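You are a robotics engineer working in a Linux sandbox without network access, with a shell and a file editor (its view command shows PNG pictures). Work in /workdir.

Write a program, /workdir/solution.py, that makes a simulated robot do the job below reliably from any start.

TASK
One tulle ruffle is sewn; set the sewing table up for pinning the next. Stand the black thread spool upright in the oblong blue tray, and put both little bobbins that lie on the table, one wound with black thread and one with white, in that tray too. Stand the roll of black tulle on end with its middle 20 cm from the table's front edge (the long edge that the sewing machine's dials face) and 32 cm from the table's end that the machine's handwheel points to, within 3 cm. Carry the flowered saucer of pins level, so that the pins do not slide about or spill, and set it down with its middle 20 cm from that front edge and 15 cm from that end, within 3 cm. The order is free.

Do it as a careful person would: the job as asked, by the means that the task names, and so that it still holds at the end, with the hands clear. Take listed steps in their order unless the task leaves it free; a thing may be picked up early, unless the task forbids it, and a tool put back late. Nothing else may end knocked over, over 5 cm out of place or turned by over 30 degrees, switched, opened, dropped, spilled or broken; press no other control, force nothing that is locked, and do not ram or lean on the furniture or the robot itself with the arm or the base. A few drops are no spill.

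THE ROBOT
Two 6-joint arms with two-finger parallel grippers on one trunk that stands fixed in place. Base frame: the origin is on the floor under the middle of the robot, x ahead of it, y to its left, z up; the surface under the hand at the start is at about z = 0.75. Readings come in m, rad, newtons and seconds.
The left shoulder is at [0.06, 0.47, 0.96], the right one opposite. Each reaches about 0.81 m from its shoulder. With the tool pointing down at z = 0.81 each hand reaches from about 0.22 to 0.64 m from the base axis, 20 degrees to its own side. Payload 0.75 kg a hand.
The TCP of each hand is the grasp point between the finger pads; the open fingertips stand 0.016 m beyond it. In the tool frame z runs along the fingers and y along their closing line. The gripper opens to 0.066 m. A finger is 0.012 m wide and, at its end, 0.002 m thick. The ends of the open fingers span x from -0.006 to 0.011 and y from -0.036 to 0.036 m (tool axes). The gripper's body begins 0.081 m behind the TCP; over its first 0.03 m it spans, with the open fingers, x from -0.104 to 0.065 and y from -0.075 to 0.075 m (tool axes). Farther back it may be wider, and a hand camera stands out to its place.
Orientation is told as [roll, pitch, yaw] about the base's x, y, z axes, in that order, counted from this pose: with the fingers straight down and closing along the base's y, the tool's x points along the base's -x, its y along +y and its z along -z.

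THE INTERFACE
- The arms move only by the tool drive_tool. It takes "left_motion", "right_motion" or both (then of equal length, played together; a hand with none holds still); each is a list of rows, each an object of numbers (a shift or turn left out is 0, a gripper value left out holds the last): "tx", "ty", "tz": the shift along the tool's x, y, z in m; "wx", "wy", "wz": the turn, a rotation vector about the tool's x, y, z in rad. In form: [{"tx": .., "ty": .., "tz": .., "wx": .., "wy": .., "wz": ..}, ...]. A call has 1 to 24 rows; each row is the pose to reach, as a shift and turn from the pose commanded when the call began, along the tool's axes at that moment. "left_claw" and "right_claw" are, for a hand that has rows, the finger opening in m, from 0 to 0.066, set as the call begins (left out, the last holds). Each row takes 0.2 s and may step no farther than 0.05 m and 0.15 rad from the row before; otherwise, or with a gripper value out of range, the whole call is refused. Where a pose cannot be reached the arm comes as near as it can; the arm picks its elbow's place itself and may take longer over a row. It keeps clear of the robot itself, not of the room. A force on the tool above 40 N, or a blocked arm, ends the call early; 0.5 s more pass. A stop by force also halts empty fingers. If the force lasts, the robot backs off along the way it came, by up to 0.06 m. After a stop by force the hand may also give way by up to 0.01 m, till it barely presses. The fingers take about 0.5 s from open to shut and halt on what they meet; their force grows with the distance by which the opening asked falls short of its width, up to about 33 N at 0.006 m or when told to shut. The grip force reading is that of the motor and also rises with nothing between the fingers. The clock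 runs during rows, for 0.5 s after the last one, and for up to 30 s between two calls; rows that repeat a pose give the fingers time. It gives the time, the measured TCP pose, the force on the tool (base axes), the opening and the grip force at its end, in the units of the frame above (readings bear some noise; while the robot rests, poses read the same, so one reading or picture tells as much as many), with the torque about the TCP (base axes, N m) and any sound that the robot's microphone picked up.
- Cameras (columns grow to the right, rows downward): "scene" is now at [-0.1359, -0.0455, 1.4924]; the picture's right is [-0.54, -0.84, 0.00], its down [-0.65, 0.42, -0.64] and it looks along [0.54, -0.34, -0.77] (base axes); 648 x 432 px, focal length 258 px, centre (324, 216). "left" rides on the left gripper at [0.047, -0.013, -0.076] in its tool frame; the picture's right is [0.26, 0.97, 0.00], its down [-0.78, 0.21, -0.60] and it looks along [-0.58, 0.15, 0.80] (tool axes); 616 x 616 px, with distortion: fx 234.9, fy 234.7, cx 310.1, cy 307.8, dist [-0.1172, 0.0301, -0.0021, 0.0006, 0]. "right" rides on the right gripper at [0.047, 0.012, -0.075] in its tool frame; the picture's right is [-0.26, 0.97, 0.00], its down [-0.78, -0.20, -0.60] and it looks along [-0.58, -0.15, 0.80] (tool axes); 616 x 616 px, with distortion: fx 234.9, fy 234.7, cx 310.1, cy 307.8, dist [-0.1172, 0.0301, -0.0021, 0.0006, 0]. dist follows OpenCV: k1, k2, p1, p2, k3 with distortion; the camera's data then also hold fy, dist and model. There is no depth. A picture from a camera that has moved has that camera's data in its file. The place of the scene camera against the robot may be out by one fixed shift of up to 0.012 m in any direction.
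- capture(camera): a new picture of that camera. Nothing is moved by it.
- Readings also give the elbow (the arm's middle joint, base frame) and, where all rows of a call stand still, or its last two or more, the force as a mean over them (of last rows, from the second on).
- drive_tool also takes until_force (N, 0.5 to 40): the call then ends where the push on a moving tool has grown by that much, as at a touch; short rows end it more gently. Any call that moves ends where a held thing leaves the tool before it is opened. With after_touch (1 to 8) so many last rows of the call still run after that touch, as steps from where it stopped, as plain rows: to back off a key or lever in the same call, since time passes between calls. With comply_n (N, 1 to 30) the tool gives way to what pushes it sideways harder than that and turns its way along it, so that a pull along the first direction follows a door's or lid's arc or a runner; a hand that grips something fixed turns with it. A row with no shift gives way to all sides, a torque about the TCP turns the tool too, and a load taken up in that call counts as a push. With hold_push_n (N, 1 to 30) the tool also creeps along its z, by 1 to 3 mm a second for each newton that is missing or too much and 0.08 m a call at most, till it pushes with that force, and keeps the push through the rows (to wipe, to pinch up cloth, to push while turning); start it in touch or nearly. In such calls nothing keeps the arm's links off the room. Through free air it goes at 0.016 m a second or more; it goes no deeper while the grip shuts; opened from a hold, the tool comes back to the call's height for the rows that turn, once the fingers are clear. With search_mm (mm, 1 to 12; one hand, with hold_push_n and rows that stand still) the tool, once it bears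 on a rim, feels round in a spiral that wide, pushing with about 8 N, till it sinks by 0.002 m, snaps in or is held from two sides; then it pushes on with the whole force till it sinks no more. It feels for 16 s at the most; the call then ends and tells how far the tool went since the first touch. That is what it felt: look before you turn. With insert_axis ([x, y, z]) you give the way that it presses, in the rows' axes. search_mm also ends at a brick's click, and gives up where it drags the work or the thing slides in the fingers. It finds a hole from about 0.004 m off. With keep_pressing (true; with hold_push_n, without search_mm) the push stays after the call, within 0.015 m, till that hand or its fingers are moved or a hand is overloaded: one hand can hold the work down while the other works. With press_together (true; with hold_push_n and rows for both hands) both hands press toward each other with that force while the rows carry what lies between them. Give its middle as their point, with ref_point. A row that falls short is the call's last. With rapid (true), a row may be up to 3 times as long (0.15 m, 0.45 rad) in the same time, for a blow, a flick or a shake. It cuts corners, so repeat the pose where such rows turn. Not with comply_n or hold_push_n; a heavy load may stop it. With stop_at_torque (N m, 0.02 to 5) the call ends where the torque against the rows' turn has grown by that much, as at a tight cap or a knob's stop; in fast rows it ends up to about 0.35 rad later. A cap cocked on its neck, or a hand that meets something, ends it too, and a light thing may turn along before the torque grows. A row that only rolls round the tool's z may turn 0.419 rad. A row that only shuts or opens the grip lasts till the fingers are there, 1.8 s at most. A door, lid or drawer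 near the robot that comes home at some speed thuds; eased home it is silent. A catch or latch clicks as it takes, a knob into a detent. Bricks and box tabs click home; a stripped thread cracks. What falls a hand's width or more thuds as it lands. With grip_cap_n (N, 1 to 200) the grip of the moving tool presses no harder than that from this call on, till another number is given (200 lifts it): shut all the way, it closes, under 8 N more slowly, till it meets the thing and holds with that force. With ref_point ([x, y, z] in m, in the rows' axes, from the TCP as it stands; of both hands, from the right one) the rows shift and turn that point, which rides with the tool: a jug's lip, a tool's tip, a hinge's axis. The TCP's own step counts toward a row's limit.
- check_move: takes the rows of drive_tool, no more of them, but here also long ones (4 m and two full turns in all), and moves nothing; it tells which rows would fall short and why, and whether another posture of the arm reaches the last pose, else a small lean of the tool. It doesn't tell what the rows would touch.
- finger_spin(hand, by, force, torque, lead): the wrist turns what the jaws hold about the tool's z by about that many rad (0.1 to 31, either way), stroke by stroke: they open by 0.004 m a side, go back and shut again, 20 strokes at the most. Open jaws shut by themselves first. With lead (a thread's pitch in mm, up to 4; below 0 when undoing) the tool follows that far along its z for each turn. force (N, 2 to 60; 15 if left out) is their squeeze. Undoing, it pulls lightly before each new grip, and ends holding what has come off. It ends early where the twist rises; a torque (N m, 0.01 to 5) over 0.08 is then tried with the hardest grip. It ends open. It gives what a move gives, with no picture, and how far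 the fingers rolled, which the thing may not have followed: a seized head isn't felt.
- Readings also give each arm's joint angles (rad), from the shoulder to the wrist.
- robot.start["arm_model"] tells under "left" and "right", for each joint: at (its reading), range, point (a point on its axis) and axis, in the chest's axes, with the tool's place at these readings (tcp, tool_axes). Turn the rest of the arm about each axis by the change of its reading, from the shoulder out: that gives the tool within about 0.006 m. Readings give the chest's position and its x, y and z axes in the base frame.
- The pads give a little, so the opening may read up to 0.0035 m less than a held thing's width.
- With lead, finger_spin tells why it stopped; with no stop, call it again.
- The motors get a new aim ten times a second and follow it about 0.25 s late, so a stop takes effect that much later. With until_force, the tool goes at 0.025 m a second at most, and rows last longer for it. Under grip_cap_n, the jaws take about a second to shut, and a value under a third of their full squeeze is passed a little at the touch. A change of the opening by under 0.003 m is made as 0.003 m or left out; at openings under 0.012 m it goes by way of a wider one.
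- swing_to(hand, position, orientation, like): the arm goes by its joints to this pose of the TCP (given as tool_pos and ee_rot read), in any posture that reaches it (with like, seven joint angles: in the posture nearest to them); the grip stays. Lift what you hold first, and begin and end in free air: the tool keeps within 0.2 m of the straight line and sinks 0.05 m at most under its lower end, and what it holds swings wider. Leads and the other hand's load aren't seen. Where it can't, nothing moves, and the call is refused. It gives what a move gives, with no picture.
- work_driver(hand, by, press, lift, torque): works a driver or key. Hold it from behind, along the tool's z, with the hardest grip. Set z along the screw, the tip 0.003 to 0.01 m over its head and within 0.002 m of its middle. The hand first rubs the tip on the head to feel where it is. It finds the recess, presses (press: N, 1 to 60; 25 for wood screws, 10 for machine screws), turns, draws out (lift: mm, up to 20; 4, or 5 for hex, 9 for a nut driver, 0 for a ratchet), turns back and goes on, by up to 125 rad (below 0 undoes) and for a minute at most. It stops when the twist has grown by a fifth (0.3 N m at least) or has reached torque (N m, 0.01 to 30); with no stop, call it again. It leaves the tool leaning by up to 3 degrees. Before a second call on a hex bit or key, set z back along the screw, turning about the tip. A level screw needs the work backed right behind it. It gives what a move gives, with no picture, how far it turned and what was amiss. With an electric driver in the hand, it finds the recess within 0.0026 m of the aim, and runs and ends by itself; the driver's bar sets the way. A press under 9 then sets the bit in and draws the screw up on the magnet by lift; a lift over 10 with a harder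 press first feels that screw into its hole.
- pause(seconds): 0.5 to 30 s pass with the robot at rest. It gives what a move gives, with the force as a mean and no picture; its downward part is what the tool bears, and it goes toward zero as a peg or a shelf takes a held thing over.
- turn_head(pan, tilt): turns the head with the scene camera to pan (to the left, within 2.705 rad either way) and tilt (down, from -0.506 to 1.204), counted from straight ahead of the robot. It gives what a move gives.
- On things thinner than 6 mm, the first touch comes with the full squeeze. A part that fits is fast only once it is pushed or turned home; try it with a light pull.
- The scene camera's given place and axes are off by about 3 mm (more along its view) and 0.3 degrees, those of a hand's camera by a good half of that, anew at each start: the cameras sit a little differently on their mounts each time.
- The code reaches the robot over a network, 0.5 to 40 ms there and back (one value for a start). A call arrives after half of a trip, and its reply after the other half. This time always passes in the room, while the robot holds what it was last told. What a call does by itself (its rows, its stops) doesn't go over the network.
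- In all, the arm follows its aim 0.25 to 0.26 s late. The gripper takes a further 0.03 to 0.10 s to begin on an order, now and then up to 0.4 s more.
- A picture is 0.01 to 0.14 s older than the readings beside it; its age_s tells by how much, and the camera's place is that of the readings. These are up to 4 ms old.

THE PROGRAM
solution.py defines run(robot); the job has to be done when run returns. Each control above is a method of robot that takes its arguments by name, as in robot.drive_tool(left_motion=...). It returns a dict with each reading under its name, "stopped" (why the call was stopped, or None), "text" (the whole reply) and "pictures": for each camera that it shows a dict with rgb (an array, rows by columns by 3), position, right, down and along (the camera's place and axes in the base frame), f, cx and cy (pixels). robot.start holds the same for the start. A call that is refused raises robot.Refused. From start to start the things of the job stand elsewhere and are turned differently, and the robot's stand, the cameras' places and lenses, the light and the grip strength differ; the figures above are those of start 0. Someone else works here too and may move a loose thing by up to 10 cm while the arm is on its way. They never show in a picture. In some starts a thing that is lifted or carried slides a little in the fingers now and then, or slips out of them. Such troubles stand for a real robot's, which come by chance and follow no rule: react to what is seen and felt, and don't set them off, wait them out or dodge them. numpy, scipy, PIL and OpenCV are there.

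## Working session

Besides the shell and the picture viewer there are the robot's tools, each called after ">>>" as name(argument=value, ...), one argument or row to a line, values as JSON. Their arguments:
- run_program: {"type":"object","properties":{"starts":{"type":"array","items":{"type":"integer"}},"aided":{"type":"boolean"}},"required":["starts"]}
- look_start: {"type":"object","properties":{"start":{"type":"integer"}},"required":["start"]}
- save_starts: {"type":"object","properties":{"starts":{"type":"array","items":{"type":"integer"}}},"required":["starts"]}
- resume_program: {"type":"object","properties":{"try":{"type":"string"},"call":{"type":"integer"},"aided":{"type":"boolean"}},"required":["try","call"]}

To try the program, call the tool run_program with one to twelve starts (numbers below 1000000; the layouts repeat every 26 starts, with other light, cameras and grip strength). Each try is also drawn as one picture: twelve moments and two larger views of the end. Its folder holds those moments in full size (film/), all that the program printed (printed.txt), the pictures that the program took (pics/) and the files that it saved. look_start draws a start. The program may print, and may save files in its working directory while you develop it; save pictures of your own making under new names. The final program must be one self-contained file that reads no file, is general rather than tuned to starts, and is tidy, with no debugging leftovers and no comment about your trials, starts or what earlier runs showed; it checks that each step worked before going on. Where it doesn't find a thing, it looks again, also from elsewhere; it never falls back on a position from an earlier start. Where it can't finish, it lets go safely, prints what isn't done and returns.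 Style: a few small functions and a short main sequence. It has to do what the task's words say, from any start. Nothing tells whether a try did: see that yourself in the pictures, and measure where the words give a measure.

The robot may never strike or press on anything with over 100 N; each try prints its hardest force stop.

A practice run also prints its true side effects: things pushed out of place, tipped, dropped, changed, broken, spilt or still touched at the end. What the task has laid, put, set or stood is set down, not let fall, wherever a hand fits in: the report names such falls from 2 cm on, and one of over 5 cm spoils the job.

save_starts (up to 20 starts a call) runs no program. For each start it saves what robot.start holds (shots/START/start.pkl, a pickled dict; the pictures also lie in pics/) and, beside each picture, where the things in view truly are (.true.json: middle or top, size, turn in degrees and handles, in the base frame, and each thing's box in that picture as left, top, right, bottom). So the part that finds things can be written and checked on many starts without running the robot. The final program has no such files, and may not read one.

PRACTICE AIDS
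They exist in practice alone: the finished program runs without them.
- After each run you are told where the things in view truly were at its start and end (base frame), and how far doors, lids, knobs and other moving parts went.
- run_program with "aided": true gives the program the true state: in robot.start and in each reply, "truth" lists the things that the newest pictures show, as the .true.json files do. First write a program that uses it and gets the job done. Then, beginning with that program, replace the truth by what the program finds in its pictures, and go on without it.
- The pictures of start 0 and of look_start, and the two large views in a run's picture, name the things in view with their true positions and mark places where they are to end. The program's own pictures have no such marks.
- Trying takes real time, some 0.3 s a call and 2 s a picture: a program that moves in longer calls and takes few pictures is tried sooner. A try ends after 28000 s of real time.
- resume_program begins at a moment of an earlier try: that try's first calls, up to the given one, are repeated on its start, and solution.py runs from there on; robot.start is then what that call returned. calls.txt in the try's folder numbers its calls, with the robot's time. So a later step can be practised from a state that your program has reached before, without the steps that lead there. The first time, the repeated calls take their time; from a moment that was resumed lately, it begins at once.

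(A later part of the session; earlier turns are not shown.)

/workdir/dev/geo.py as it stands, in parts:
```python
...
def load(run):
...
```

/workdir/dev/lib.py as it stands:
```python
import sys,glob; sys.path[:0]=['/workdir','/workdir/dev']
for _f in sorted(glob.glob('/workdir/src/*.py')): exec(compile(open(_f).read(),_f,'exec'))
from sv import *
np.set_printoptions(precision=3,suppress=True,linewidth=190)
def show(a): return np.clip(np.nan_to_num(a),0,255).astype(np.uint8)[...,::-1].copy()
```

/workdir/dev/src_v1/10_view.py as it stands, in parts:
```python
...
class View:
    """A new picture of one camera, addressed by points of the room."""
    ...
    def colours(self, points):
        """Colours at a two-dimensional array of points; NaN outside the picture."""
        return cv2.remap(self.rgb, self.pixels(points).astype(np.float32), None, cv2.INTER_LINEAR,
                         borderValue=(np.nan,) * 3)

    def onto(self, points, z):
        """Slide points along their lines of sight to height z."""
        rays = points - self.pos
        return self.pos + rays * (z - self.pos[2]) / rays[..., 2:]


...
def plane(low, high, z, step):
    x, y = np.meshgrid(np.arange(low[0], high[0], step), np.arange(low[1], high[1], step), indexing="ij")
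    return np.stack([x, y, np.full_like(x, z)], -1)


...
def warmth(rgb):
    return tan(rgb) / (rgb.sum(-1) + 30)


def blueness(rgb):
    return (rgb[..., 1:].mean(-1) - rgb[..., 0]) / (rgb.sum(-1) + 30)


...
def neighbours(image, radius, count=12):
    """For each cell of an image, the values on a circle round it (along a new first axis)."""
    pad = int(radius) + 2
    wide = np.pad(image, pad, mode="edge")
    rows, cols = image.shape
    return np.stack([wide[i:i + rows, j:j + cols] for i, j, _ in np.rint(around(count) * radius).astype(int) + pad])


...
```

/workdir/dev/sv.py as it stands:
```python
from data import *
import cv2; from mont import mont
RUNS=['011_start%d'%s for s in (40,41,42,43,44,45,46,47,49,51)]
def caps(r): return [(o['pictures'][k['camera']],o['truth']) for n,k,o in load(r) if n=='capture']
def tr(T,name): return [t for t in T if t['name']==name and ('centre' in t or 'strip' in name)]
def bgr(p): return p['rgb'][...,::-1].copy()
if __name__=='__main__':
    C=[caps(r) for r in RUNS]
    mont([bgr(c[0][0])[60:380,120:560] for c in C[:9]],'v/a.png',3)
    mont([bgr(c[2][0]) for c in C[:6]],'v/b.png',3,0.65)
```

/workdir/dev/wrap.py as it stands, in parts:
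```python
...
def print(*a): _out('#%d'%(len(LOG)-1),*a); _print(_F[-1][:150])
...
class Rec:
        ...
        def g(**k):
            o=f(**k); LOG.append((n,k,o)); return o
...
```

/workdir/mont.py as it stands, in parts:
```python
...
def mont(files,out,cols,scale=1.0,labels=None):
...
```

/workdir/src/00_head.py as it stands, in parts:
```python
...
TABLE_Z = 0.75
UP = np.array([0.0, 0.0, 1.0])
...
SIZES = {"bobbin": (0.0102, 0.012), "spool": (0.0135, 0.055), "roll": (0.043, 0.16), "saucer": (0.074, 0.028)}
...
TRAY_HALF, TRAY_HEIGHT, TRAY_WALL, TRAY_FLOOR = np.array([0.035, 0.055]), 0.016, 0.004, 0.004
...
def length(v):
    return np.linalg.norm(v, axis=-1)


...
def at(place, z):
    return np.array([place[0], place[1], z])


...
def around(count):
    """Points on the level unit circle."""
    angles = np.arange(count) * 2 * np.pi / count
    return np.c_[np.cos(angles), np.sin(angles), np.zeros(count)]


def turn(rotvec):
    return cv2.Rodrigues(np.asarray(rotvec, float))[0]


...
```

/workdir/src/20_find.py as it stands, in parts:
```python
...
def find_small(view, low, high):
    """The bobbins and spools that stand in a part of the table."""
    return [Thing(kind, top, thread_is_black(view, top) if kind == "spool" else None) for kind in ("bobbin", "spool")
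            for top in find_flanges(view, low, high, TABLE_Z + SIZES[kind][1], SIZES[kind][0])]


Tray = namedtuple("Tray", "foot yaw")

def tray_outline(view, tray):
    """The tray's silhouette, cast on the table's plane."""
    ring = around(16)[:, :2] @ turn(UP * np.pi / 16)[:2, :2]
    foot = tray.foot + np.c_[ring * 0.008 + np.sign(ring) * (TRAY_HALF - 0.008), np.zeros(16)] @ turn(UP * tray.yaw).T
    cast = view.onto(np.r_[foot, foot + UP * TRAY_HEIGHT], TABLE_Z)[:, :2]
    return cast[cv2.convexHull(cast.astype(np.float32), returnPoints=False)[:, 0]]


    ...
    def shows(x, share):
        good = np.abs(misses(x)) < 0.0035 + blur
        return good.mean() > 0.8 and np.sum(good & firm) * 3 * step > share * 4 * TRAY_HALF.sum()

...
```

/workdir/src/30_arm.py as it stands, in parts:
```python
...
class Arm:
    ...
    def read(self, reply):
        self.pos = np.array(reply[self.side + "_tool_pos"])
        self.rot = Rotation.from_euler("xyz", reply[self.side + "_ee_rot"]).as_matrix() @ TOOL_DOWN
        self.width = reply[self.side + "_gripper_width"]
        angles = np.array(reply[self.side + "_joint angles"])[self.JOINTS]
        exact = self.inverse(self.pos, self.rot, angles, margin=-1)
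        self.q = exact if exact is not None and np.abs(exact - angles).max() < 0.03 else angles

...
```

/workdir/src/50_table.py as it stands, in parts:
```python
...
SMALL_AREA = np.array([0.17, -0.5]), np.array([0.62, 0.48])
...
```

View /workdir/v/a.png

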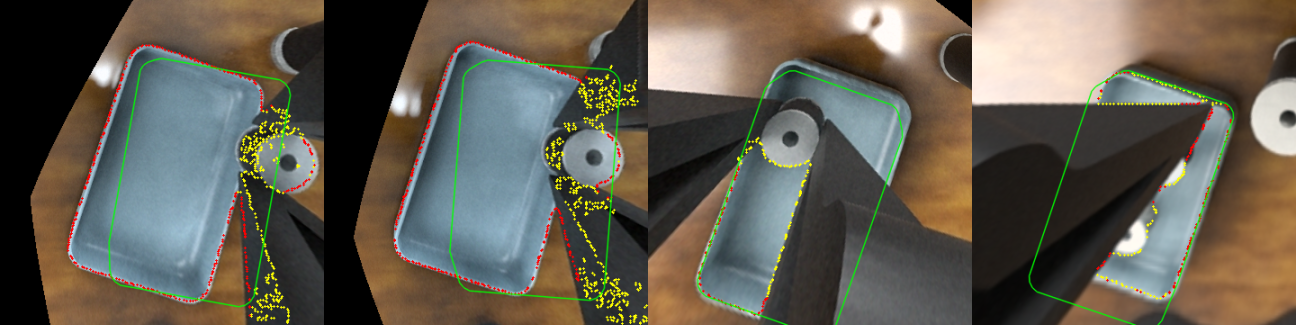

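```bash
cd /workdir && python3 - <<'E'
s=open('src/20_find.py').read()
a=s.index('def tray_outline(')
s=s[:a]+'''def tray_mask(view, tray, step):
    """The tray's silhouette, cast on the table's plane, as a square image round its foot."""
    ring = around(16)[:, :2] @ turn(UP * np.pi / 16)[:2, :2]
    foot = tray.foot + np.c_[ring * 0.008 + np.sign(ring) * (TRAY_HALF - 0.008), np.zeros(16)] @ turn(UP * tray.yaw).T
    cast = (view.onto(np.r_[foot, foot + UP * TRAY_HEIGHT], TABLE_Z) - tray.foot)[:, 1::-1] / step
    half = int(np.abs(cast).max()) + 2
    mask = np.zeros((2 * half + 1,) * 2, np.float32)
    return cv2.fillConvexPoly(mask, cv2.convexHull(np.rint((cast + half) * 16).astype(np.int32)), 1, shift=4)


def match_tray(view, low, high, tray, yaws, step):
    """Where a tray like this one, turned to one of the yaws, covers the most blue and the least wood.
    Also the share of it that shows blue, and how much area it loses at least when shifted by 8 mm."""
    grid = plane(low, high, TABLE_Z, step)
    rgb = cv2.GaussianBlur(np.nan_to_num(view.colours(grid)), (0, 0), 0.002 / step)
    blue = rgb[..., 1:].mean(-1) - rgb[..., 0]
    signs = np.clip(2.5 * blue / max(blue.max(), 15) - 0.5, 0, 1) - np.clip(warmth(rgb) / 0.04 - 0.5, 0, 1)
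    signs = cv2.GaussianBlur(signs, (0, 0), 0.0015 / step)
    masks = [tray_mask(view, tray._replace(yaw=yaw), step) for yaw in yaws]
    scores = np.array([cv2.filter2D(signs, -1, mask, borderType=cv2.BORDER_CONSTANT) for mask in masks])
    k, i, j = np.unravel_index(scores.argmax(), scores.shape)
    loss = scores.max() - neighbours(scores[k], 0.008 / step)[:, i, j].max()
    return Tray(grid[i, j], yaws[k]), scores.max() / masks[k].sum(), loss * step ** 2


def find_tray(view, low, high, guess=None):
    """The blue tray; None if too little of it shows. Near a guess, one of its ends is enough."""
    first = guess or Tray(at((low + high) / 2, TABLE_Z), 0.0)
    tray, _, _ = match_tray(view, low, high, first, first.yaw + np.radians(np.arange(-90, 90, 10)), 0.003)
    tray, share, loss = match_tray(view, tray.foot - 0.11, tray.foot + 0.11, tray, tray.yaw + np.radians(np.arange(-8, 9, 2)), 0.001)
    near = guess and length(tray.foot - guess.foot) < 0.03 and abs(tray.yaw - guess.yaw) < 0.2
    find_tray.last = tray, share, loss
    return tray if share > (0.15 if near else 0.5) and loss > 0.00006 else None
'''
open('src/20_find.py','w').write(s)
E
cat > dev/t11.py <<'E'
from lib import *
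import time,os
rng=np.random.default_rng(0)
def ttray(T):
    t=[t for t in T if t['name']=='bobbin tray']; return Tray(at(t[0].get('centre',t[0].get('top')),0.75),math.radians(t[0]['yaw'])) if t else None
ims=[];labs=[]
for run in sys.argv[1:] or RUNS:
  out=[];t0=None
  for i,(n,k,o) in enumerate(load(run)):
    if n!='capture': continue
    t0=ttray(o['truth']) or t0
    s=k['camera']; v=View(o['pictures'][s])
    if s=='scene':
        if out: continue
        r=find_tray(v,*SMALL_AREA)
    else:
        p=np.array(o[s+'_tool_pos'])
        if length(p-t0.foot)>0.17: continue
        reach=0.06+v.pos[2]-.75; g=Tray(t0.foot+np.r_[rng.normal(0,0.008,2),0],t0.yaw+rng.normal(0,0.04))
        r=find_tray(v,np.maximum(p[:2]-reach,SMALL_AREA[0]),np.minimum(p[:2]+reach,SMALL_AREA[1]),g)
    f,share,loss=find_tray.last
    lab='%d%s %s %d %d|%.0f %.2f %d'%(i,s[0],'ok' if r else 'NO',*np.round((f.foot-t0.foot)[:2]*1e3),np.degrees(math.remainder(f.yaw-t0.yaw,np.pi)),share,loss*1e6); out.append(lab)
    m=tray_mask(v,f,0.001); h=len(m)//2; im=show(v.colours(plane(f.foot-0.1,f.foot+0.1,.75,0.001)))
    c=cv2.findContours(m.astype(np.uint8),cv2.RETR_EXTERNAL,cv2.CHAIN_APPROX_SIMPLE)[0][0]+100-h; cv2.polylines(im,[c],True,(0,255,0) if r else (0,0,255)); ims.append(im); labs.append(lab)
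  print(run,out)
if os.path.exists('v/a.png'): os.remove('v/a.png')
mont(ims[:42],'v/a.png',7,0.95,labs)
E
python3 dev/t11.py | cut -c1-200; time python3 dev/t11.py 014_start45 012_start45
```

```text
011_start40 ['4s ok 7 -1|-3 0.67 555']
011_start41 ['4s ok 0 9|-1 0.76 431']
011_start42 ['4s ok 9 0|1 0.77 484']
011_start43 ['4s ok -1 5|-2 0.72 715']
011_start44 ['4s ok 18 1|2 0.72 728']
011_start45 ['4s ok 9 1|2 0.73 495']
011_start46 ['4s ok 7 -5|-1 0.73 600']
011_start47 ['4s ok 4 4|1 0.75 462']
011_start49 ['4s ok 2 0|-2 0.73 421']
011_start51 ['4s ok 2 4|0 0.70 626']
014_start45 ['4s ok 10 1|2 0.74 524', '17l ok -3 8|-1 0.90 870', '24r ok -5 -6|5 0.46 84', '26r NO -34 28|-72 0.14 87', '28r NO -85 20|-52 0.01 43', '34r ok -1 -1|1 0.88 976', '36r ok 3 -4|1 0.89 976', '38r ok -1 -1|-0 0.79 867', '40r ok 6 -10|3 0.81 791', '42r ok -1 -2|0 0.75 719', '45r ok 5 2|1 0.91 857', '48r ok -1 -2|-0 0.81 872', '50r ok 3 -4|3 0.88 940', '63r ok 3 -4|2 0.86 932', '67r NO 1 -5|5 0.11 193', '69r NO -9 -228|-17 0.00 0', '71r NO 13 -248|-18 0.00 0', '73r NO -73 118|-85 0.00 0', '80r ok 5 3|-0 0.37 458', '85r ok 1 -2|1 0.76 808', '98r ok 3 -5|2 0.82 907', '140r ok -1 0|2 0.66 489', '151r ok 3 -4|1 0.79 874', '156l ok 3 10|1 0.23 122', '158l NO -81 395|68 0.00 0', '160l NO -64 348|64 0.00 0', '166l ok 2 6|0 0.51 506', '177l ok -3 8|0 0.58 744', '179l ok -4 9|-1 0.60 868', '181l ok -4 7|-1 0.59 765', '257l ok -3 8|-0 0.55 622', '259l ok -4 10|1 0.59 881', '261l ok -4 7|-2 0.58 781']
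012_start45 ['4s ok 10 1|2 0.74 519', '15r ok 6 -5|1 0.88 862', '19r NO -7 18|-84 0.13 281', '21r NO -52 13|2 0.07 57', '23r NO -55 17|-3 0.05 27', '25r NO -78 25|-65 0.01 45', '31r ok 6 -3|0 0.96 327', '35r ok 10 -5|1 0.97 805', '38r ok 4 1|-1 0.51 521', '40r ok 6 0|0 0.44 290', '44r ok 2 0|0 0.73 376', '49r ok 6 -3|1 0.86 762', '62r ok 8 -5|1 0.90 933', '64r ok 10 -6|-0 0.88 928', '66r ok 7 -2|-1 0.89 896', '70r ok 13 -4|1 0.95 641', '72r ok 14 -5|1 0.77 414', '74r ok 16 -5|-0 0.77 332', '76r ok 12 -4|-2 0.58 124', '82r ok 7 -5|0 0.92 855', '86r ok 9 -4|1 0.96 624', '88r ok 6 -1|3 0.80 398', '90r ok 6 0|3 0.76 386', '92r ok 6 0|4 0.61 278', '94r ok 7 0|5 0.58 310', '100r ok 6 -4|0 0.94 871', '104r ok 12 -6|1 0.55 407', '109r ok 7 -5|1 0.90 853', '124r ok 3 1|-1 0.49 514', '126r ok 6 1|1 0.45 309', '130r ok 2 0|1 0.75 367', '135r ok 6 -3|1 0.86 697', '143r ok 5 -5|1 0.84 891', '145r ok 10 -6|-1 0.83 873', '147r ok 7 -3|-1 0.83 895', '184l ok -3 8|0 0.43 340', '187l ok -3 9|-0 0.86 845', '189l ok -3 9|0 0.85 944', '191l ok -3 6|-1 0.86 702', '225r ok 8 -5|-2 0.70 581', '227r ok 6 -6|-1 0.52 464', '229r ok 3 -3|0 0.41 343', '231r ok 0 -2|1 0.24 321']
real	0m15.044s
user	0m14.292s
sys	0m0.463s
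```

View /workdir/v/a.png

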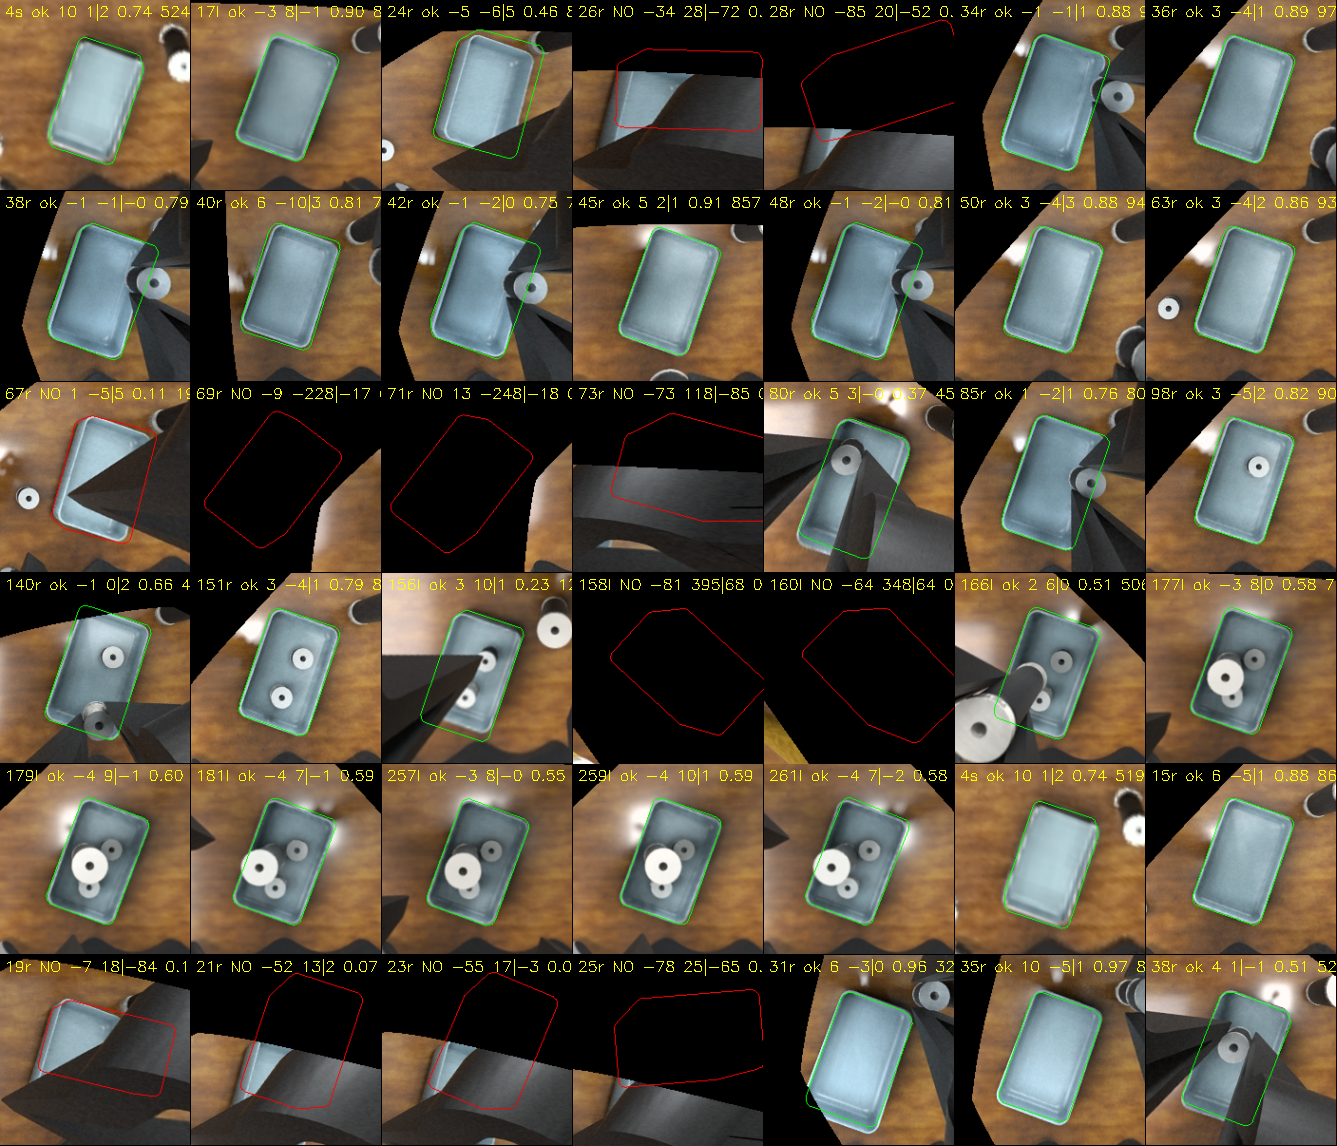

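```bash
cd /workdir && python3 - <<'E'
s=open('src/20_find.py').read()
s=s.replace("(0.15 if near else 0.5) and loss > 0.00006","(0.15 if near else 0.4) and loss > 0.00015").replace("    find_tray.last = tray, share, loss\n","")
open('src/20_find.py','w').write(s)
E
cat > dev/t15.py <<'E'
from lib import *
good=[];bad=[]
for run in RUNS+['012_start45','014_start45','006_start2','006_start19','006_start25','006_start37']:
    for i,(n,k,o) in enumerate(load(run)):
        if n!='capture' or k['camera']=='scene' or not o.get('truth'): continue
        s=k['camera']; v=View(o['pictures'][s]); p=np.array(o[s+'_tool_pos']); reach=0.06+v.pos[2]-.75
        lo,hi=np.maximum(p[:2]-reach,SMALL_AREA[0]),np.minimum(p[:2]+reach,SMALL_AREA[1])
        if (hi-lo).min()<0.02: continue
        for t in find_small(v,lo,hi):
            S=tr(o['truth'],'thread spool' if t.kind=='spool' else 'wound bobbin'); d=min([length(np.array(x['centre'][:2])-t.top[:2]) for x in S]+[1])
            rgb=v.colours(t.top+around(16)[None]*SIZES[t.kind][0]*np.array([1.5,2.2])[:,None,None]); f=np.mean((warmth(rgb)>0.03)|(blueness(rgb)>0.04))
            (good if d<0.04 else bad).append((round(f,2),round(length((t.top-v.pos)[:2])/(v.pos[2]-t.top[2]),2),t.kind,run,i,t.top.round(3).tolist()))
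print(len(good),sorted(good)[:12]); print(np.percentile([g[1] for g in good],[50,90,99,100])); print(sorted(bad))
E
python3 dev/t15.py
```

```text
377 [(np.float64(0.06), np.float64(1.33), 'bobbin', '012_start45', 219, [0.297, 0.037, 0.771]), (np.float64(0.09), np.float64(1.34), 'bobbin', '012_start45', 177, [0.297, 0.038, 0.772]), (np.float64(0.31), np.float64(0.66), 'bobbin', '012_start45', 151, [0.299, 0.053, 0.764]), (np.float64(0.38), np.float64(0.65), 'bobbin', '012_start45', 193, [0.3, 0.052, 0.762]), (np.float64(0.38), np.float64(0.96), 'spool', '011_start49', 10, [0.426, 0.204, 0.814]), (np.float64(0.44), np.float64(0.1), 'bobbin', '012_start45', 147, [0.31, 0.041, 0.764]), (np.float64(0.47), np.float64(0.68), 'bobbin', '014_start45', 102, [0.311, 0.049, 0.763]), (np.float64(0.47), np.float64(1.04), 'spool', '012_start45', 31, [0.269, 0.106, 0.803]), (np.float64(0.53), np.float64(0.13), 'bobbin', '006_start2', 44, [0.242, -0.014, 0.762]), (np.float64(0.56), np.float64(0.45), 'spool', '014_start45', 102, [0.266, 0.116, 0.805]), (np.float64(0.59), np.float64(0.45), 'spool', '012_start45', 10, [0.266, 0.117, 0.806]), (np.float64(0.59), np.float64(0.45), 'spool', '014_start45', 10, [0.266, 0.117, 0.806])]
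[0.6   1.204 2.959 4.38 ]
[(np.float64(0.0), np.float64(1.35), 'bobbin', '006_start25', 18, [0.471, -0.16, 0.742]), (np.float64(0.0), np.float64(1.43), 'spool', '006_start37', 40, [0.538, -0.048, 0.773]), (np.float64(0.0), np.float64(1.59), 'spool', '011_start42', 10, [0.624, -0.027, 0.772]), (np.float64(0.09), np.float64(1.76), 'spool', '014_start45', 17, [0.571, -0.13, 0.777]), (np.float64(0.12), np.float64(1.61), 'spool', '014_start45', 10, [0.473, -0.154, 0.746]), (np.float64(0.16), np.float64(1.62), 'spool', '006_start25', 8, [0.426, -0.093, 0.811]), (np.float64(0.34), np.float64(1.81), 'spool', '011_start49', 10, [0.512, -0.054, 0.853]), (np.float64(0.34), np.float64(1.83), 'spool', '014_start45', 181, [0.494, -0.088, 0.824]), (np.float64(0.53), np.float64(0.59), 'spool', '012_start45', 126, [0.319, 0.022, 0.808]), (np.float64(0.53), np.float64(0.97), 'spool', '006_start25', 12, [0.383, -0.074, 0.83])]
```

```bash
cd /workdir && ls src dev && wc -l src/*.py && cat build.sh && cat src/00_head.py src/10_view.py src/20_find.py
```

```text
dev:
a1.py
a2.py
a3.py
a4.py
a5.py
a6.py
a7.py
a8.py
a9.py
base.py
data.py
e1.py
e2.py
e3.py
e4.py
e5.py
e6.py
e7.py
e8.py
f1.py
f2.py
f3.py
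fric.pkl
geo.py
hooks.py
kin.py
lib.py
map.py
pnp.py
pv.py
rd.py
src_v1
sv.py
t1.pkl
t1.py
t10.py
t11.py
t12.py
t13.py
t14.py
t15.py
t2.py
t3.py
t4.py
t5.py
t6.py
t7.py
t8.py
t9.py
vis.py
wrap.py
x1.py

src:
00_head.py
10_view.py
20_find.py
30_arm.py
40_plan.py
50_table.py
60_handle.py
70_tray.py
80_large.py
90_main.py
   62 src/00_head.py
  140 src/10_view.py
  153 src/20_find.py
  148 src/30_arm.py
  109 src/40_plan.py
  126 src/50_table.py
  123 src/60_handle.py
  139 src/70_tray.py
  144 src/80_large.py
   52 src/90_main.py
 1196 total
#!/bin/bash
# build.sh final | dev | <experiment file>
cd /workdir
case $1 in
 final) cat src/*.py > solution.py;;
 dev) cat src/*.py dev/wrap.py > solution.py; [ -f dev/hooks.py ] && cat dev/hooks.py >> solution.py;;
 *) cat src/*.py $1 dev/wrap.py > solution.py;;
esac
python3 -c "import solution"
"""Sets the sewing table up: bobbins and spool into the tray, tulle roll and saucer of pins to their places."""
import math
from collections import namedtuple

import cv2
import numpy as np
from scipy.optimize import least_squares
from scipy.spatial.transform import Rotation

TABLE_Z = 0.75
UP = np.array([0.0, 0.0, 1.0])
TOOL_DOWN = np.diag([-1.0, 1.0, -1.0])
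PAD_X = 0.005  # the middle of the finger pads along the tool's x
MAX_STRETCH = 0.92  # beyond this share of an arm's length, its friction reads as a large force

# Sizes of the things (m): radius and height.
SIZES = {"bobbin": (0.0102, 0.012), "spool": (0.0135, 0.055), "roll": (0.043, 0.16), "saucer": (0.074, 0.028)}
CORE_RADIUS = 0.021
TRAY_HALF, TRAY_HEIGHT, TRAY_WALL, TRAY_FLOOR = np.array([0.035, 0.055]), 0.016, 0.004, 0.004
TOP_THICKNESS = 0.022


class Setback(Exception):
    """A step did not work and has to be begun anew."""


# ---------------------------------------------------------------- geometry

def length(v):
    return np.linalg.norm(v, axis=-1)


def unit(v):
    return v / length(v)[..., None]


def at(place, z):
    return np.array([place[0], place[1], z])


def along(angle):
    return np.array([math.cos(angle), math.sin(angle), 0.0])


def around(count):
    """Points on the level unit circle."""
    angles = np.arange(count) * 2 * np.pi / count
    return np.c_[np.cos(angles), np.sin(angles), np.zeros(count)]


def turn(rotvec):
    return cv2.Rodrigues(np.asarray(rotvec, float))[0]


def turn_between(start, end):
    return Rotation.from_matrix(end @ start.T).as_rotvec()


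def tool_axes(heading, lean, spin=0.0):
    """Fingers down, their tips leant toward the heading, then spun about themselves."""
    return turn(UP * heading) @ turn([0, -lean, 0]) @ TOOL_DOWN @ turn(UP * spin)


# ---------------------------------------------------------------- pictures

def white_balanced(rgb):
    """Take out the colour cast that the robot's own dark grey parts show."""
    pixels = cv2.blur(rgb, (4, 4))[::4, ::4].reshape(-1, 3)
    bright = pixels.max(1)
    grey = pixels[(bright > 20) & (bright < 110) & (pixels.min(1) > 0.7 * bright)]
    return rgb / np.median(grey / grey.mean(1, keepdims=True), 0) if len(grey) > 200 else rgb


class View:
    """A new picture of one camera, addressed by points of the room."""

    def __init__(self, picture):
        self.rgb = white_balanced(picture["rgb"].astype(np.float32))
        self.pos = np.array(picture["position"], float)
        self.rot = Rotation.from_matrix(np.c_[picture["right"], picture["down"], picture["along"]]).as_matrix()
        self.focal = np.array([picture["f"], picture.get("fy", picture["f"])])
        self.centre = np.array([picture["cx"], picture["cy"]]) - 0.5
        self.dist = np.array(picture.get("dist", np.zeros(5)), float)

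    def pixels(self, points):
        local = (points - self.pos) @ self.rot
        x, y = (np.clip(local[..., i] / np.maximum(local[..., 2], 1e-6), -3, 3) for i in (0, 1))
        k1, k2, p1, p2, k3 = self.dist
        r2 = x * x + y * y
        gain = 1 + r2 * (k1 + r2 * (k2 + r2 * k3))
        bent = np.stack([x * gain + 2 * p1 * x * y + p2 * (r2 + 2 * x * x),
                         y * gain + p1 * (r2 + 2 * y * y) + 2 * p2 * x * y], -1)
        return bent * self.focal + self.centre

    def colours(self, points):
        """Colours at a two-dimensional array of points; NaN outside the picture."""
        return cv2.remap(self.rgb, self.pixels(points).astype(np.float32), None, cv2.INTER_LINEAR,
                         borderValue=(np.nan,) * 3)

    def onto(self, points, z):
        """Slide points along their lines of sight to height z."""
        rays = points - self.pos
        return self.pos + rays * (z - self.pos[2]) / rays[..., 2:]


def capture(robot, camera):
    return View(robot.capture(camera=camera)["pictures"][camera])


def plane(low, high, z, step):
    x, y = np.meshgrid(np.arange(low[0], high[0], step), np.arange(low[1], high[1], step), indexing="ij")
    return np.stack([x, y, np.full_like(x, z)], -1)


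def tan(rgb):
    """Above 0 for wood, card and yellow thread, near 0 for white, grey and black, below 0 for blue."""
    return rgb[..., 0] - rgb[..., 2]


def warmth(rgb):
    return tan(rgb) / (rgb.sum(-1) + 30)


def blueness(rgb):
    return (rgb[..., 1:].mean(-1) - rgb[..., 0]) / (rgb.sum(-1) + 30)


def paleness(rgb):
    return rgb.min(-1)


def neighbours(image, radius, count=12):
    """For each cell of an image, the values on a circle round it (along a new first axis)."""
    pad = int(radius) + 2
    wide = np.pad(image, pad, mode="edge")
    rows, cols = image.shape
    return np.stack([wide[i:i + rows, j:j + cols] for i, j, _ in np.rint(around(count) * radius).astype(int) + pad])


def peaks(score, grid, least, spacing, most):
    score = np.nan_to_num(score).astype(np.float32)
    top = (score >= cv2.dilate(score, np.ones((spacing, spacing), np.uint8))) & (score > least)
    return grid[top][np.argsort(-score[top])[:most]]


def level_axes(normal):
    """Axes (rows) whose third is the normal."""
    first = unit(np.cross([0.0, 1.0, 0.01], normal))
    return np.array([first, np.cross(normal, first), normal])


def spoke_edges(view, centre, normal, radii, change, count):
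    """On each spoke of a circle, the first point where change(colours along the spoke) rises clearly."""
    spokes = centre + (around(count) @ level_axes(normal))[:, None] * np.linspace(*radii, 60)[:, None]
    levels = np.nan_to_num(change(view.colours(spokes))).astype(np.float32)
    slopes = np.gradient(cv2.GaussianBlur(levels, (0, 1), 2.0), axis=1)
    points = []
    for spoke, level, slope in zip(spokes, levels, slopes):
        i = int(np.argmax(level > max(0.08, 0.35 * level.max())))
        while 0 < i < 58 and slope[i + 1] > slope[i]:
            i += 1
        while i > 1 and slope[i - 1] > slope[i]:
            i -= 1
        if 0 < i < 57 and slope[i] > 0:
            weights = np.maximum(slope - 0.7 * slope[i], 0) * (np.abs(np.arange(60) - i) < 8)
            points.append(np.average(spoke, 0, weights))
    return np.reshape(points, (-1, 3))


def fit_circle(view, edge, centre, normal, radius):
    """The circle of known radius, facing about that way, that is seen at the edge points; and their misses (px)."""
    rays, tilts = unit(edge - view.pos), level_axes(normal)[:2]

    def misses(x):
        facing = unit(normal + x[3:] @ tilts)
        ranges = (x[:3] - view.pos) @ facing / (rays @ facing)
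        spokes = view.pos + rays * ranges[:, None] - x[:3]
        squash = np.abs(np.sum(unit(spokes) * unit(np.cross(rays, np.cross(facing, spokes))), 1))
        return (length(spokes) - radius) * squash / np.abs(ranges) * view.focal[0]

    x = np.r_[centre, 0, 0]
    for scale in (2.0, 0.4):
        x = least_squares(lambda x: np.r_[misses(x), 3 * x[3:]], x, loss="cauchy", f_scale=scale,
                          x_scale=[0.001] * 3 + [0.03] * 2, max_nfev=15).x
    return x[:3], unit(normal + x[3:] @ tilts), misses(x)


Circle = namedtuple("Circle", "centre normal share")


def trace_circle(view, centre, normal, radius, change, spans, count=36):
    """Fit a circle to the edge near a guess. Its size tells its distance; share is how much of it was seen."""
    facing = normal
    for span in spans:
        edge = spoke_edges(view, centre, facing, np.multiply(span, radius), change, count)
        if len(edge) < count / 3:
            return Circle(centre, normal, 0.0)
        guess = view.pos + (centre - view.pos) * radius / np.median(length(edge - centre))
        centre, facing, miss = fit_circle(view, edge, guess, normal, radius)
    size = radius / length(centre - view.pos) * view.focal[0]
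    return Circle(centre, facing, np.sum(np.abs(miss) < 0.35 + min(0.025 * size, 1.0)) / count)


# ---------------------------------------------------------------- finding things

def find_table_edge(view, low, high, z, across):
    """The straight edge where wood begins along base axis `across`: a point on it and its slant (rad), or None."""
    grid = plane(low, high, z, 0.002)
    wood = np.nan_to_num(tan(view.colours(grid)))
    grid, wood = (grid.swapaxes(0, 1), wood.T.copy()) if across == 0 else (grid, wood)
    rise = np.gradient(cv2.GaussianBlur(wood, (0, 1), 1.5), axis=1)
    middle, slants = len(rise) // 2, np.linspace(-0.12, 0.12, 121)
    votes = np.array([cv2.warpAffine(rise, np.array([[1, -s, s * middle], [0, 1, 0]]), rise.shape[::-1]).mean(0)
                      for s in slants])
    slant, place = np.unravel_index(votes.argmax(), votes.shape)
    return (grid[middle, place], slants[slant]) if votes.max() > 4 else None


def spot_roll(view, low, high):
    """The top of the roll from afar: a ring of card on a dark column that stands out against the table."""
    radius, height = SIZES["roll"]
    feet = ring_spots(view, low, high, 0, 40)[None] - UP * height
    if not feet.size:
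        return None
    away = unit((feet - view.pos) * [1, 1, 0])
    sights = [(np.cross(UP, away) * s, z) for s in (-1, 1) for z in (0.02, 0.06, 0.1, 0.14)] + [(-away, 0), (away, height)]

    def dark(points):
        return np.nan_to_num(np.clip((125 - view.colours(points)[0, :, 0]) / 50, 0, 1))

    score = np.mean([dark(feet + out * (radius - 0.015) + UP * z) - dark(feet + out * (radius + 0.008) + UP * z)
                     for out, z in sights], 0)
    good = np.flatnonzero(score > max(0.45, score.max() - 0.12))
    return feet[0, good[0]] + UP * height if len(good) else None


def ring_spots(view, low, high, least, most):
    """Places at the height of the roll's top that look like its ring of card in black tulle."""
    grid = plane(low, high, TABLE_Z + SIZES["roll"][1], 0.002)
    red = cv2.GaussianBlur(view.colours(grid)[..., 0], (0, 0), 0.8)
    ring = np.mean([neighbours(red, radius, 16) for radius in (9.2, 9.7, 10.2)], 0)
    steps = np.sort(ring - np.maximum(neighbours(red, 15, 16), neighbours(red, 4, 16)), 0)
    return peaks(steps[2:12].mean(0), grid, least, 9, most)


def find_roll(view, low, high):
    """The top of the roll from near by."""
    circles = [trace_circle(view, spot, UP, CORE_RADIUS, rise_of(lambda rgb: rgb[..., 0] ** 2 / 150), [(1.45, 0.7), (1.3, 0.8)])
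               for spot in ring_spots(view, low, high, 4, 3)]
    return best_circle(circles, view, TABLE_Z + SIZES["roll"][1], 0.55)


def best_circle(circles, view, z, least):
    """The most complete of the circles whose size suits their height."""
    circles = [c for c in circles if c.share > least and abs(c.centre[2] - z) < 0.01 + 0.12 * length(c.centre - view.pos)]
    return max(circles, key=lambda c: c.share, default=None)


def rise_of(measure):
    def change(rgb):
        values = measure(rgb)
        return (values - np.median(values[:, :4], 1, keepdims=True)) / 100
    return change


def trace_saucer(view, centre, normal):
    return trace_circle(view, centre, normal, SIZES["saucer"][0], rise_of(paleness),
                        [(1.25, 0.75), (1.12, 0.88), (1.07, 0.93)], 90)


def find_saucer(view, low, high):
    """The rim of the saucer, a white disc on the darker table."""
    grid = plane(low, high, TABLE_Z + SIZES["saucer"][1], 0.004)
    rgb = cv2.GaussianBlur(view.colours(grid), (0, 0), 1.0)
    steps = np.sort(np.nan_to_num(neighbours(paleness(rgb), 15, 24) - neighbours(paleness(rgb), 22, 24)), 0)
    on_wood = (neighbours(tan(rgb), 22, 24) - neighbours(tan(rgb), 15, 24) > 12).mean(0) > 0.35
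    circles = [trace_saucer(view, spot, UP) for spot in peaks(steps[6:18].mean(0) * on_wood, grid, 15, 9, 3)]
    return best_circle(circles, view, grid[0, 0, 2], 0.4)


def change_from_face(rgb):
    face = np.median(rgb[:, :4], 1, keepdims=True)
    return length(rgb - face) / (length(face) + 1)


def find_flanges(view, low, high, z, radius):
    """Centres of pale discs with a dark hole, as on top of a bobbin or spool, at about height z."""
    grid = plane(low, high, z, radius / 8)
    rgb = cv2.GaussianBlur(view.colours(grid), (0, 0), 0.8)
    ring = np.sort(neighbours(paleness(rgb), 5), 0)
    white = (np.abs(neighbours(warmth(rgb), 5).mean(0)) < 0.1) & (ring[6] > 45)
    centres = []
    for spot in peaks((ring[0] - paleness(rgb)) / (ring[6] + 10) * white, grid, 0.15, 7, 10):
        circle = best_circle([trace_circle(view, spot, UP, radius, change_from_face, [(0.55, 2.0), (0.6, 1.4)])], view, z, 0.7)
        if circle and length(view.onto(spot, circle.centre[2]) - circle.centre) < 0.2 * radius:
            centres.append(circle.centre)
    return centres


def thread_is_black(view, top):
    """Whether a spool's side is black; None if it is seen from too steeply above."""
    toward = view.pos - top
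    if length(toward[:2]) < 0.28 * toward[2]:
        return None
    bearing = math.atan2(toward[1], toward[0])
    side = np.array([[top + 0.012 * along(bearing + a) - UP * depth for a in (-0.4, 0, 0.4)] for depth in (0.016, 0.022, 0.028)])
    flange = np.median(view.colours(top + 0.009 * around(8)[None]))
    rgb = np.median(view.colours(side), (0, 1)) / flange
    return bool(rgb.max() < 0.6 and np.ptp(rgb) < 0.15)


Thing = namedtuple("Thing", "kind top black")


def find_small(view, low, high):
    """The bobbins and spools that stand in a part of the table."""
    return [Thing(kind, top, thread_is_black(view, top) if kind == "spool" else None) for kind in ("bobbin", "spool")
            for top in find_flanges(view, low, high, TABLE_Z + SIZES[kind][1], SIZES[kind][0])]


Tray = namedtuple("Tray", "foot yaw")


def tray_mask(view, tray, step):
    """The tray's silhouette, cast on the table's plane, as a square image round its foot."""
    ring = around(16)[:, :2] @ turn(UP * np.pi / 16)[:2, :2]
    foot = tray.foot + np.c_[ring * 0.008 + np.sign(ring) * (TRAY_HALF - 0.008), np.zeros(16)] @ turn(UP * tray.yaw).T
    cast = (view.onto(np.r_[foot, foot + UP * TRAY_HEIGHT], TABLE_Z) - tray.foot)[:, 1::-1] / step
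    half = int(np.abs(cast).max()) + 2
    mask = np.zeros((2 * half + 1,) * 2, np.float32)
    return cv2.fillConvexPoly(mask, cv2.convexHull(np.rint((cast + half) * 16).astype(np.int32)), 1, shift=4)


def match_tray(view, low, high, tray, yaws, step):
    """Where a tray like this one, turned to one of the yaws, covers the most blue and the least wood.
    Also the share of it that shows blue, and how much area it loses at least when shifted by 8 mm."""
    grid = plane(low, high, TABLE_Z, step)
    rgb = cv2.GaussianBlur(np.nan_to_num(view.colours(grid)), (0, 0), 0.002 / step)
    blue = rgb[..., 1:].mean(-1) - rgb[..., 0]
    signs = np.clip(2.5 * blue / max(blue.max(), 15) - 0.5, 0, 1) - np.clip(warmth(rgb) / 0.04 - 0.5, 0, 1)
    signs = cv2.GaussianBlur(signs, (0, 0), 0.0015 / step)
    masks = [tray_mask(view, tray._replace(yaw=yaw), step) for yaw in yaws]
    scores = np.array([cv2.filter2D(signs, -1, mask, borderType=cv2.BORDER_CONSTANT) for mask in masks])
    k, i, j = np.unravel_index(scores.argmax(), scores.shape)
    loss = scores.max() - neighbours(scores[k], 0.008 / step)[:, i, j].max()
    return Tray(grid[i, j], yaws[k]), scores.max() / masks[k].sum(), loss * step ** 2


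def find_tray(view, low, high, guess=None):
    """The blue tray; None if too little of it shows. Near a guess, one of its ends is enough."""
    first = guess or Tray(at((low + high) / 2, TABLE_Z), 0.0)
    tray, _, _ = match_tray(view, low, high, first, first.yaw + np.radians(np.arange(-90, 90, 10)), 0.003)
    tray, share, loss = match_tray(view, tray.foot - 0.11, tray.foot + 0.11, tray, tray.yaw + np.radians(np.arange(-8, 9, 2)), 0.001)
    near = guess and length(tray.foot - guess.foot) < 0.03 and abs(tray.yaw - guess.yaw) < 0.2
    return tray if share > (0.15 if near else 0.4) and loss > 0.00015 else None
```

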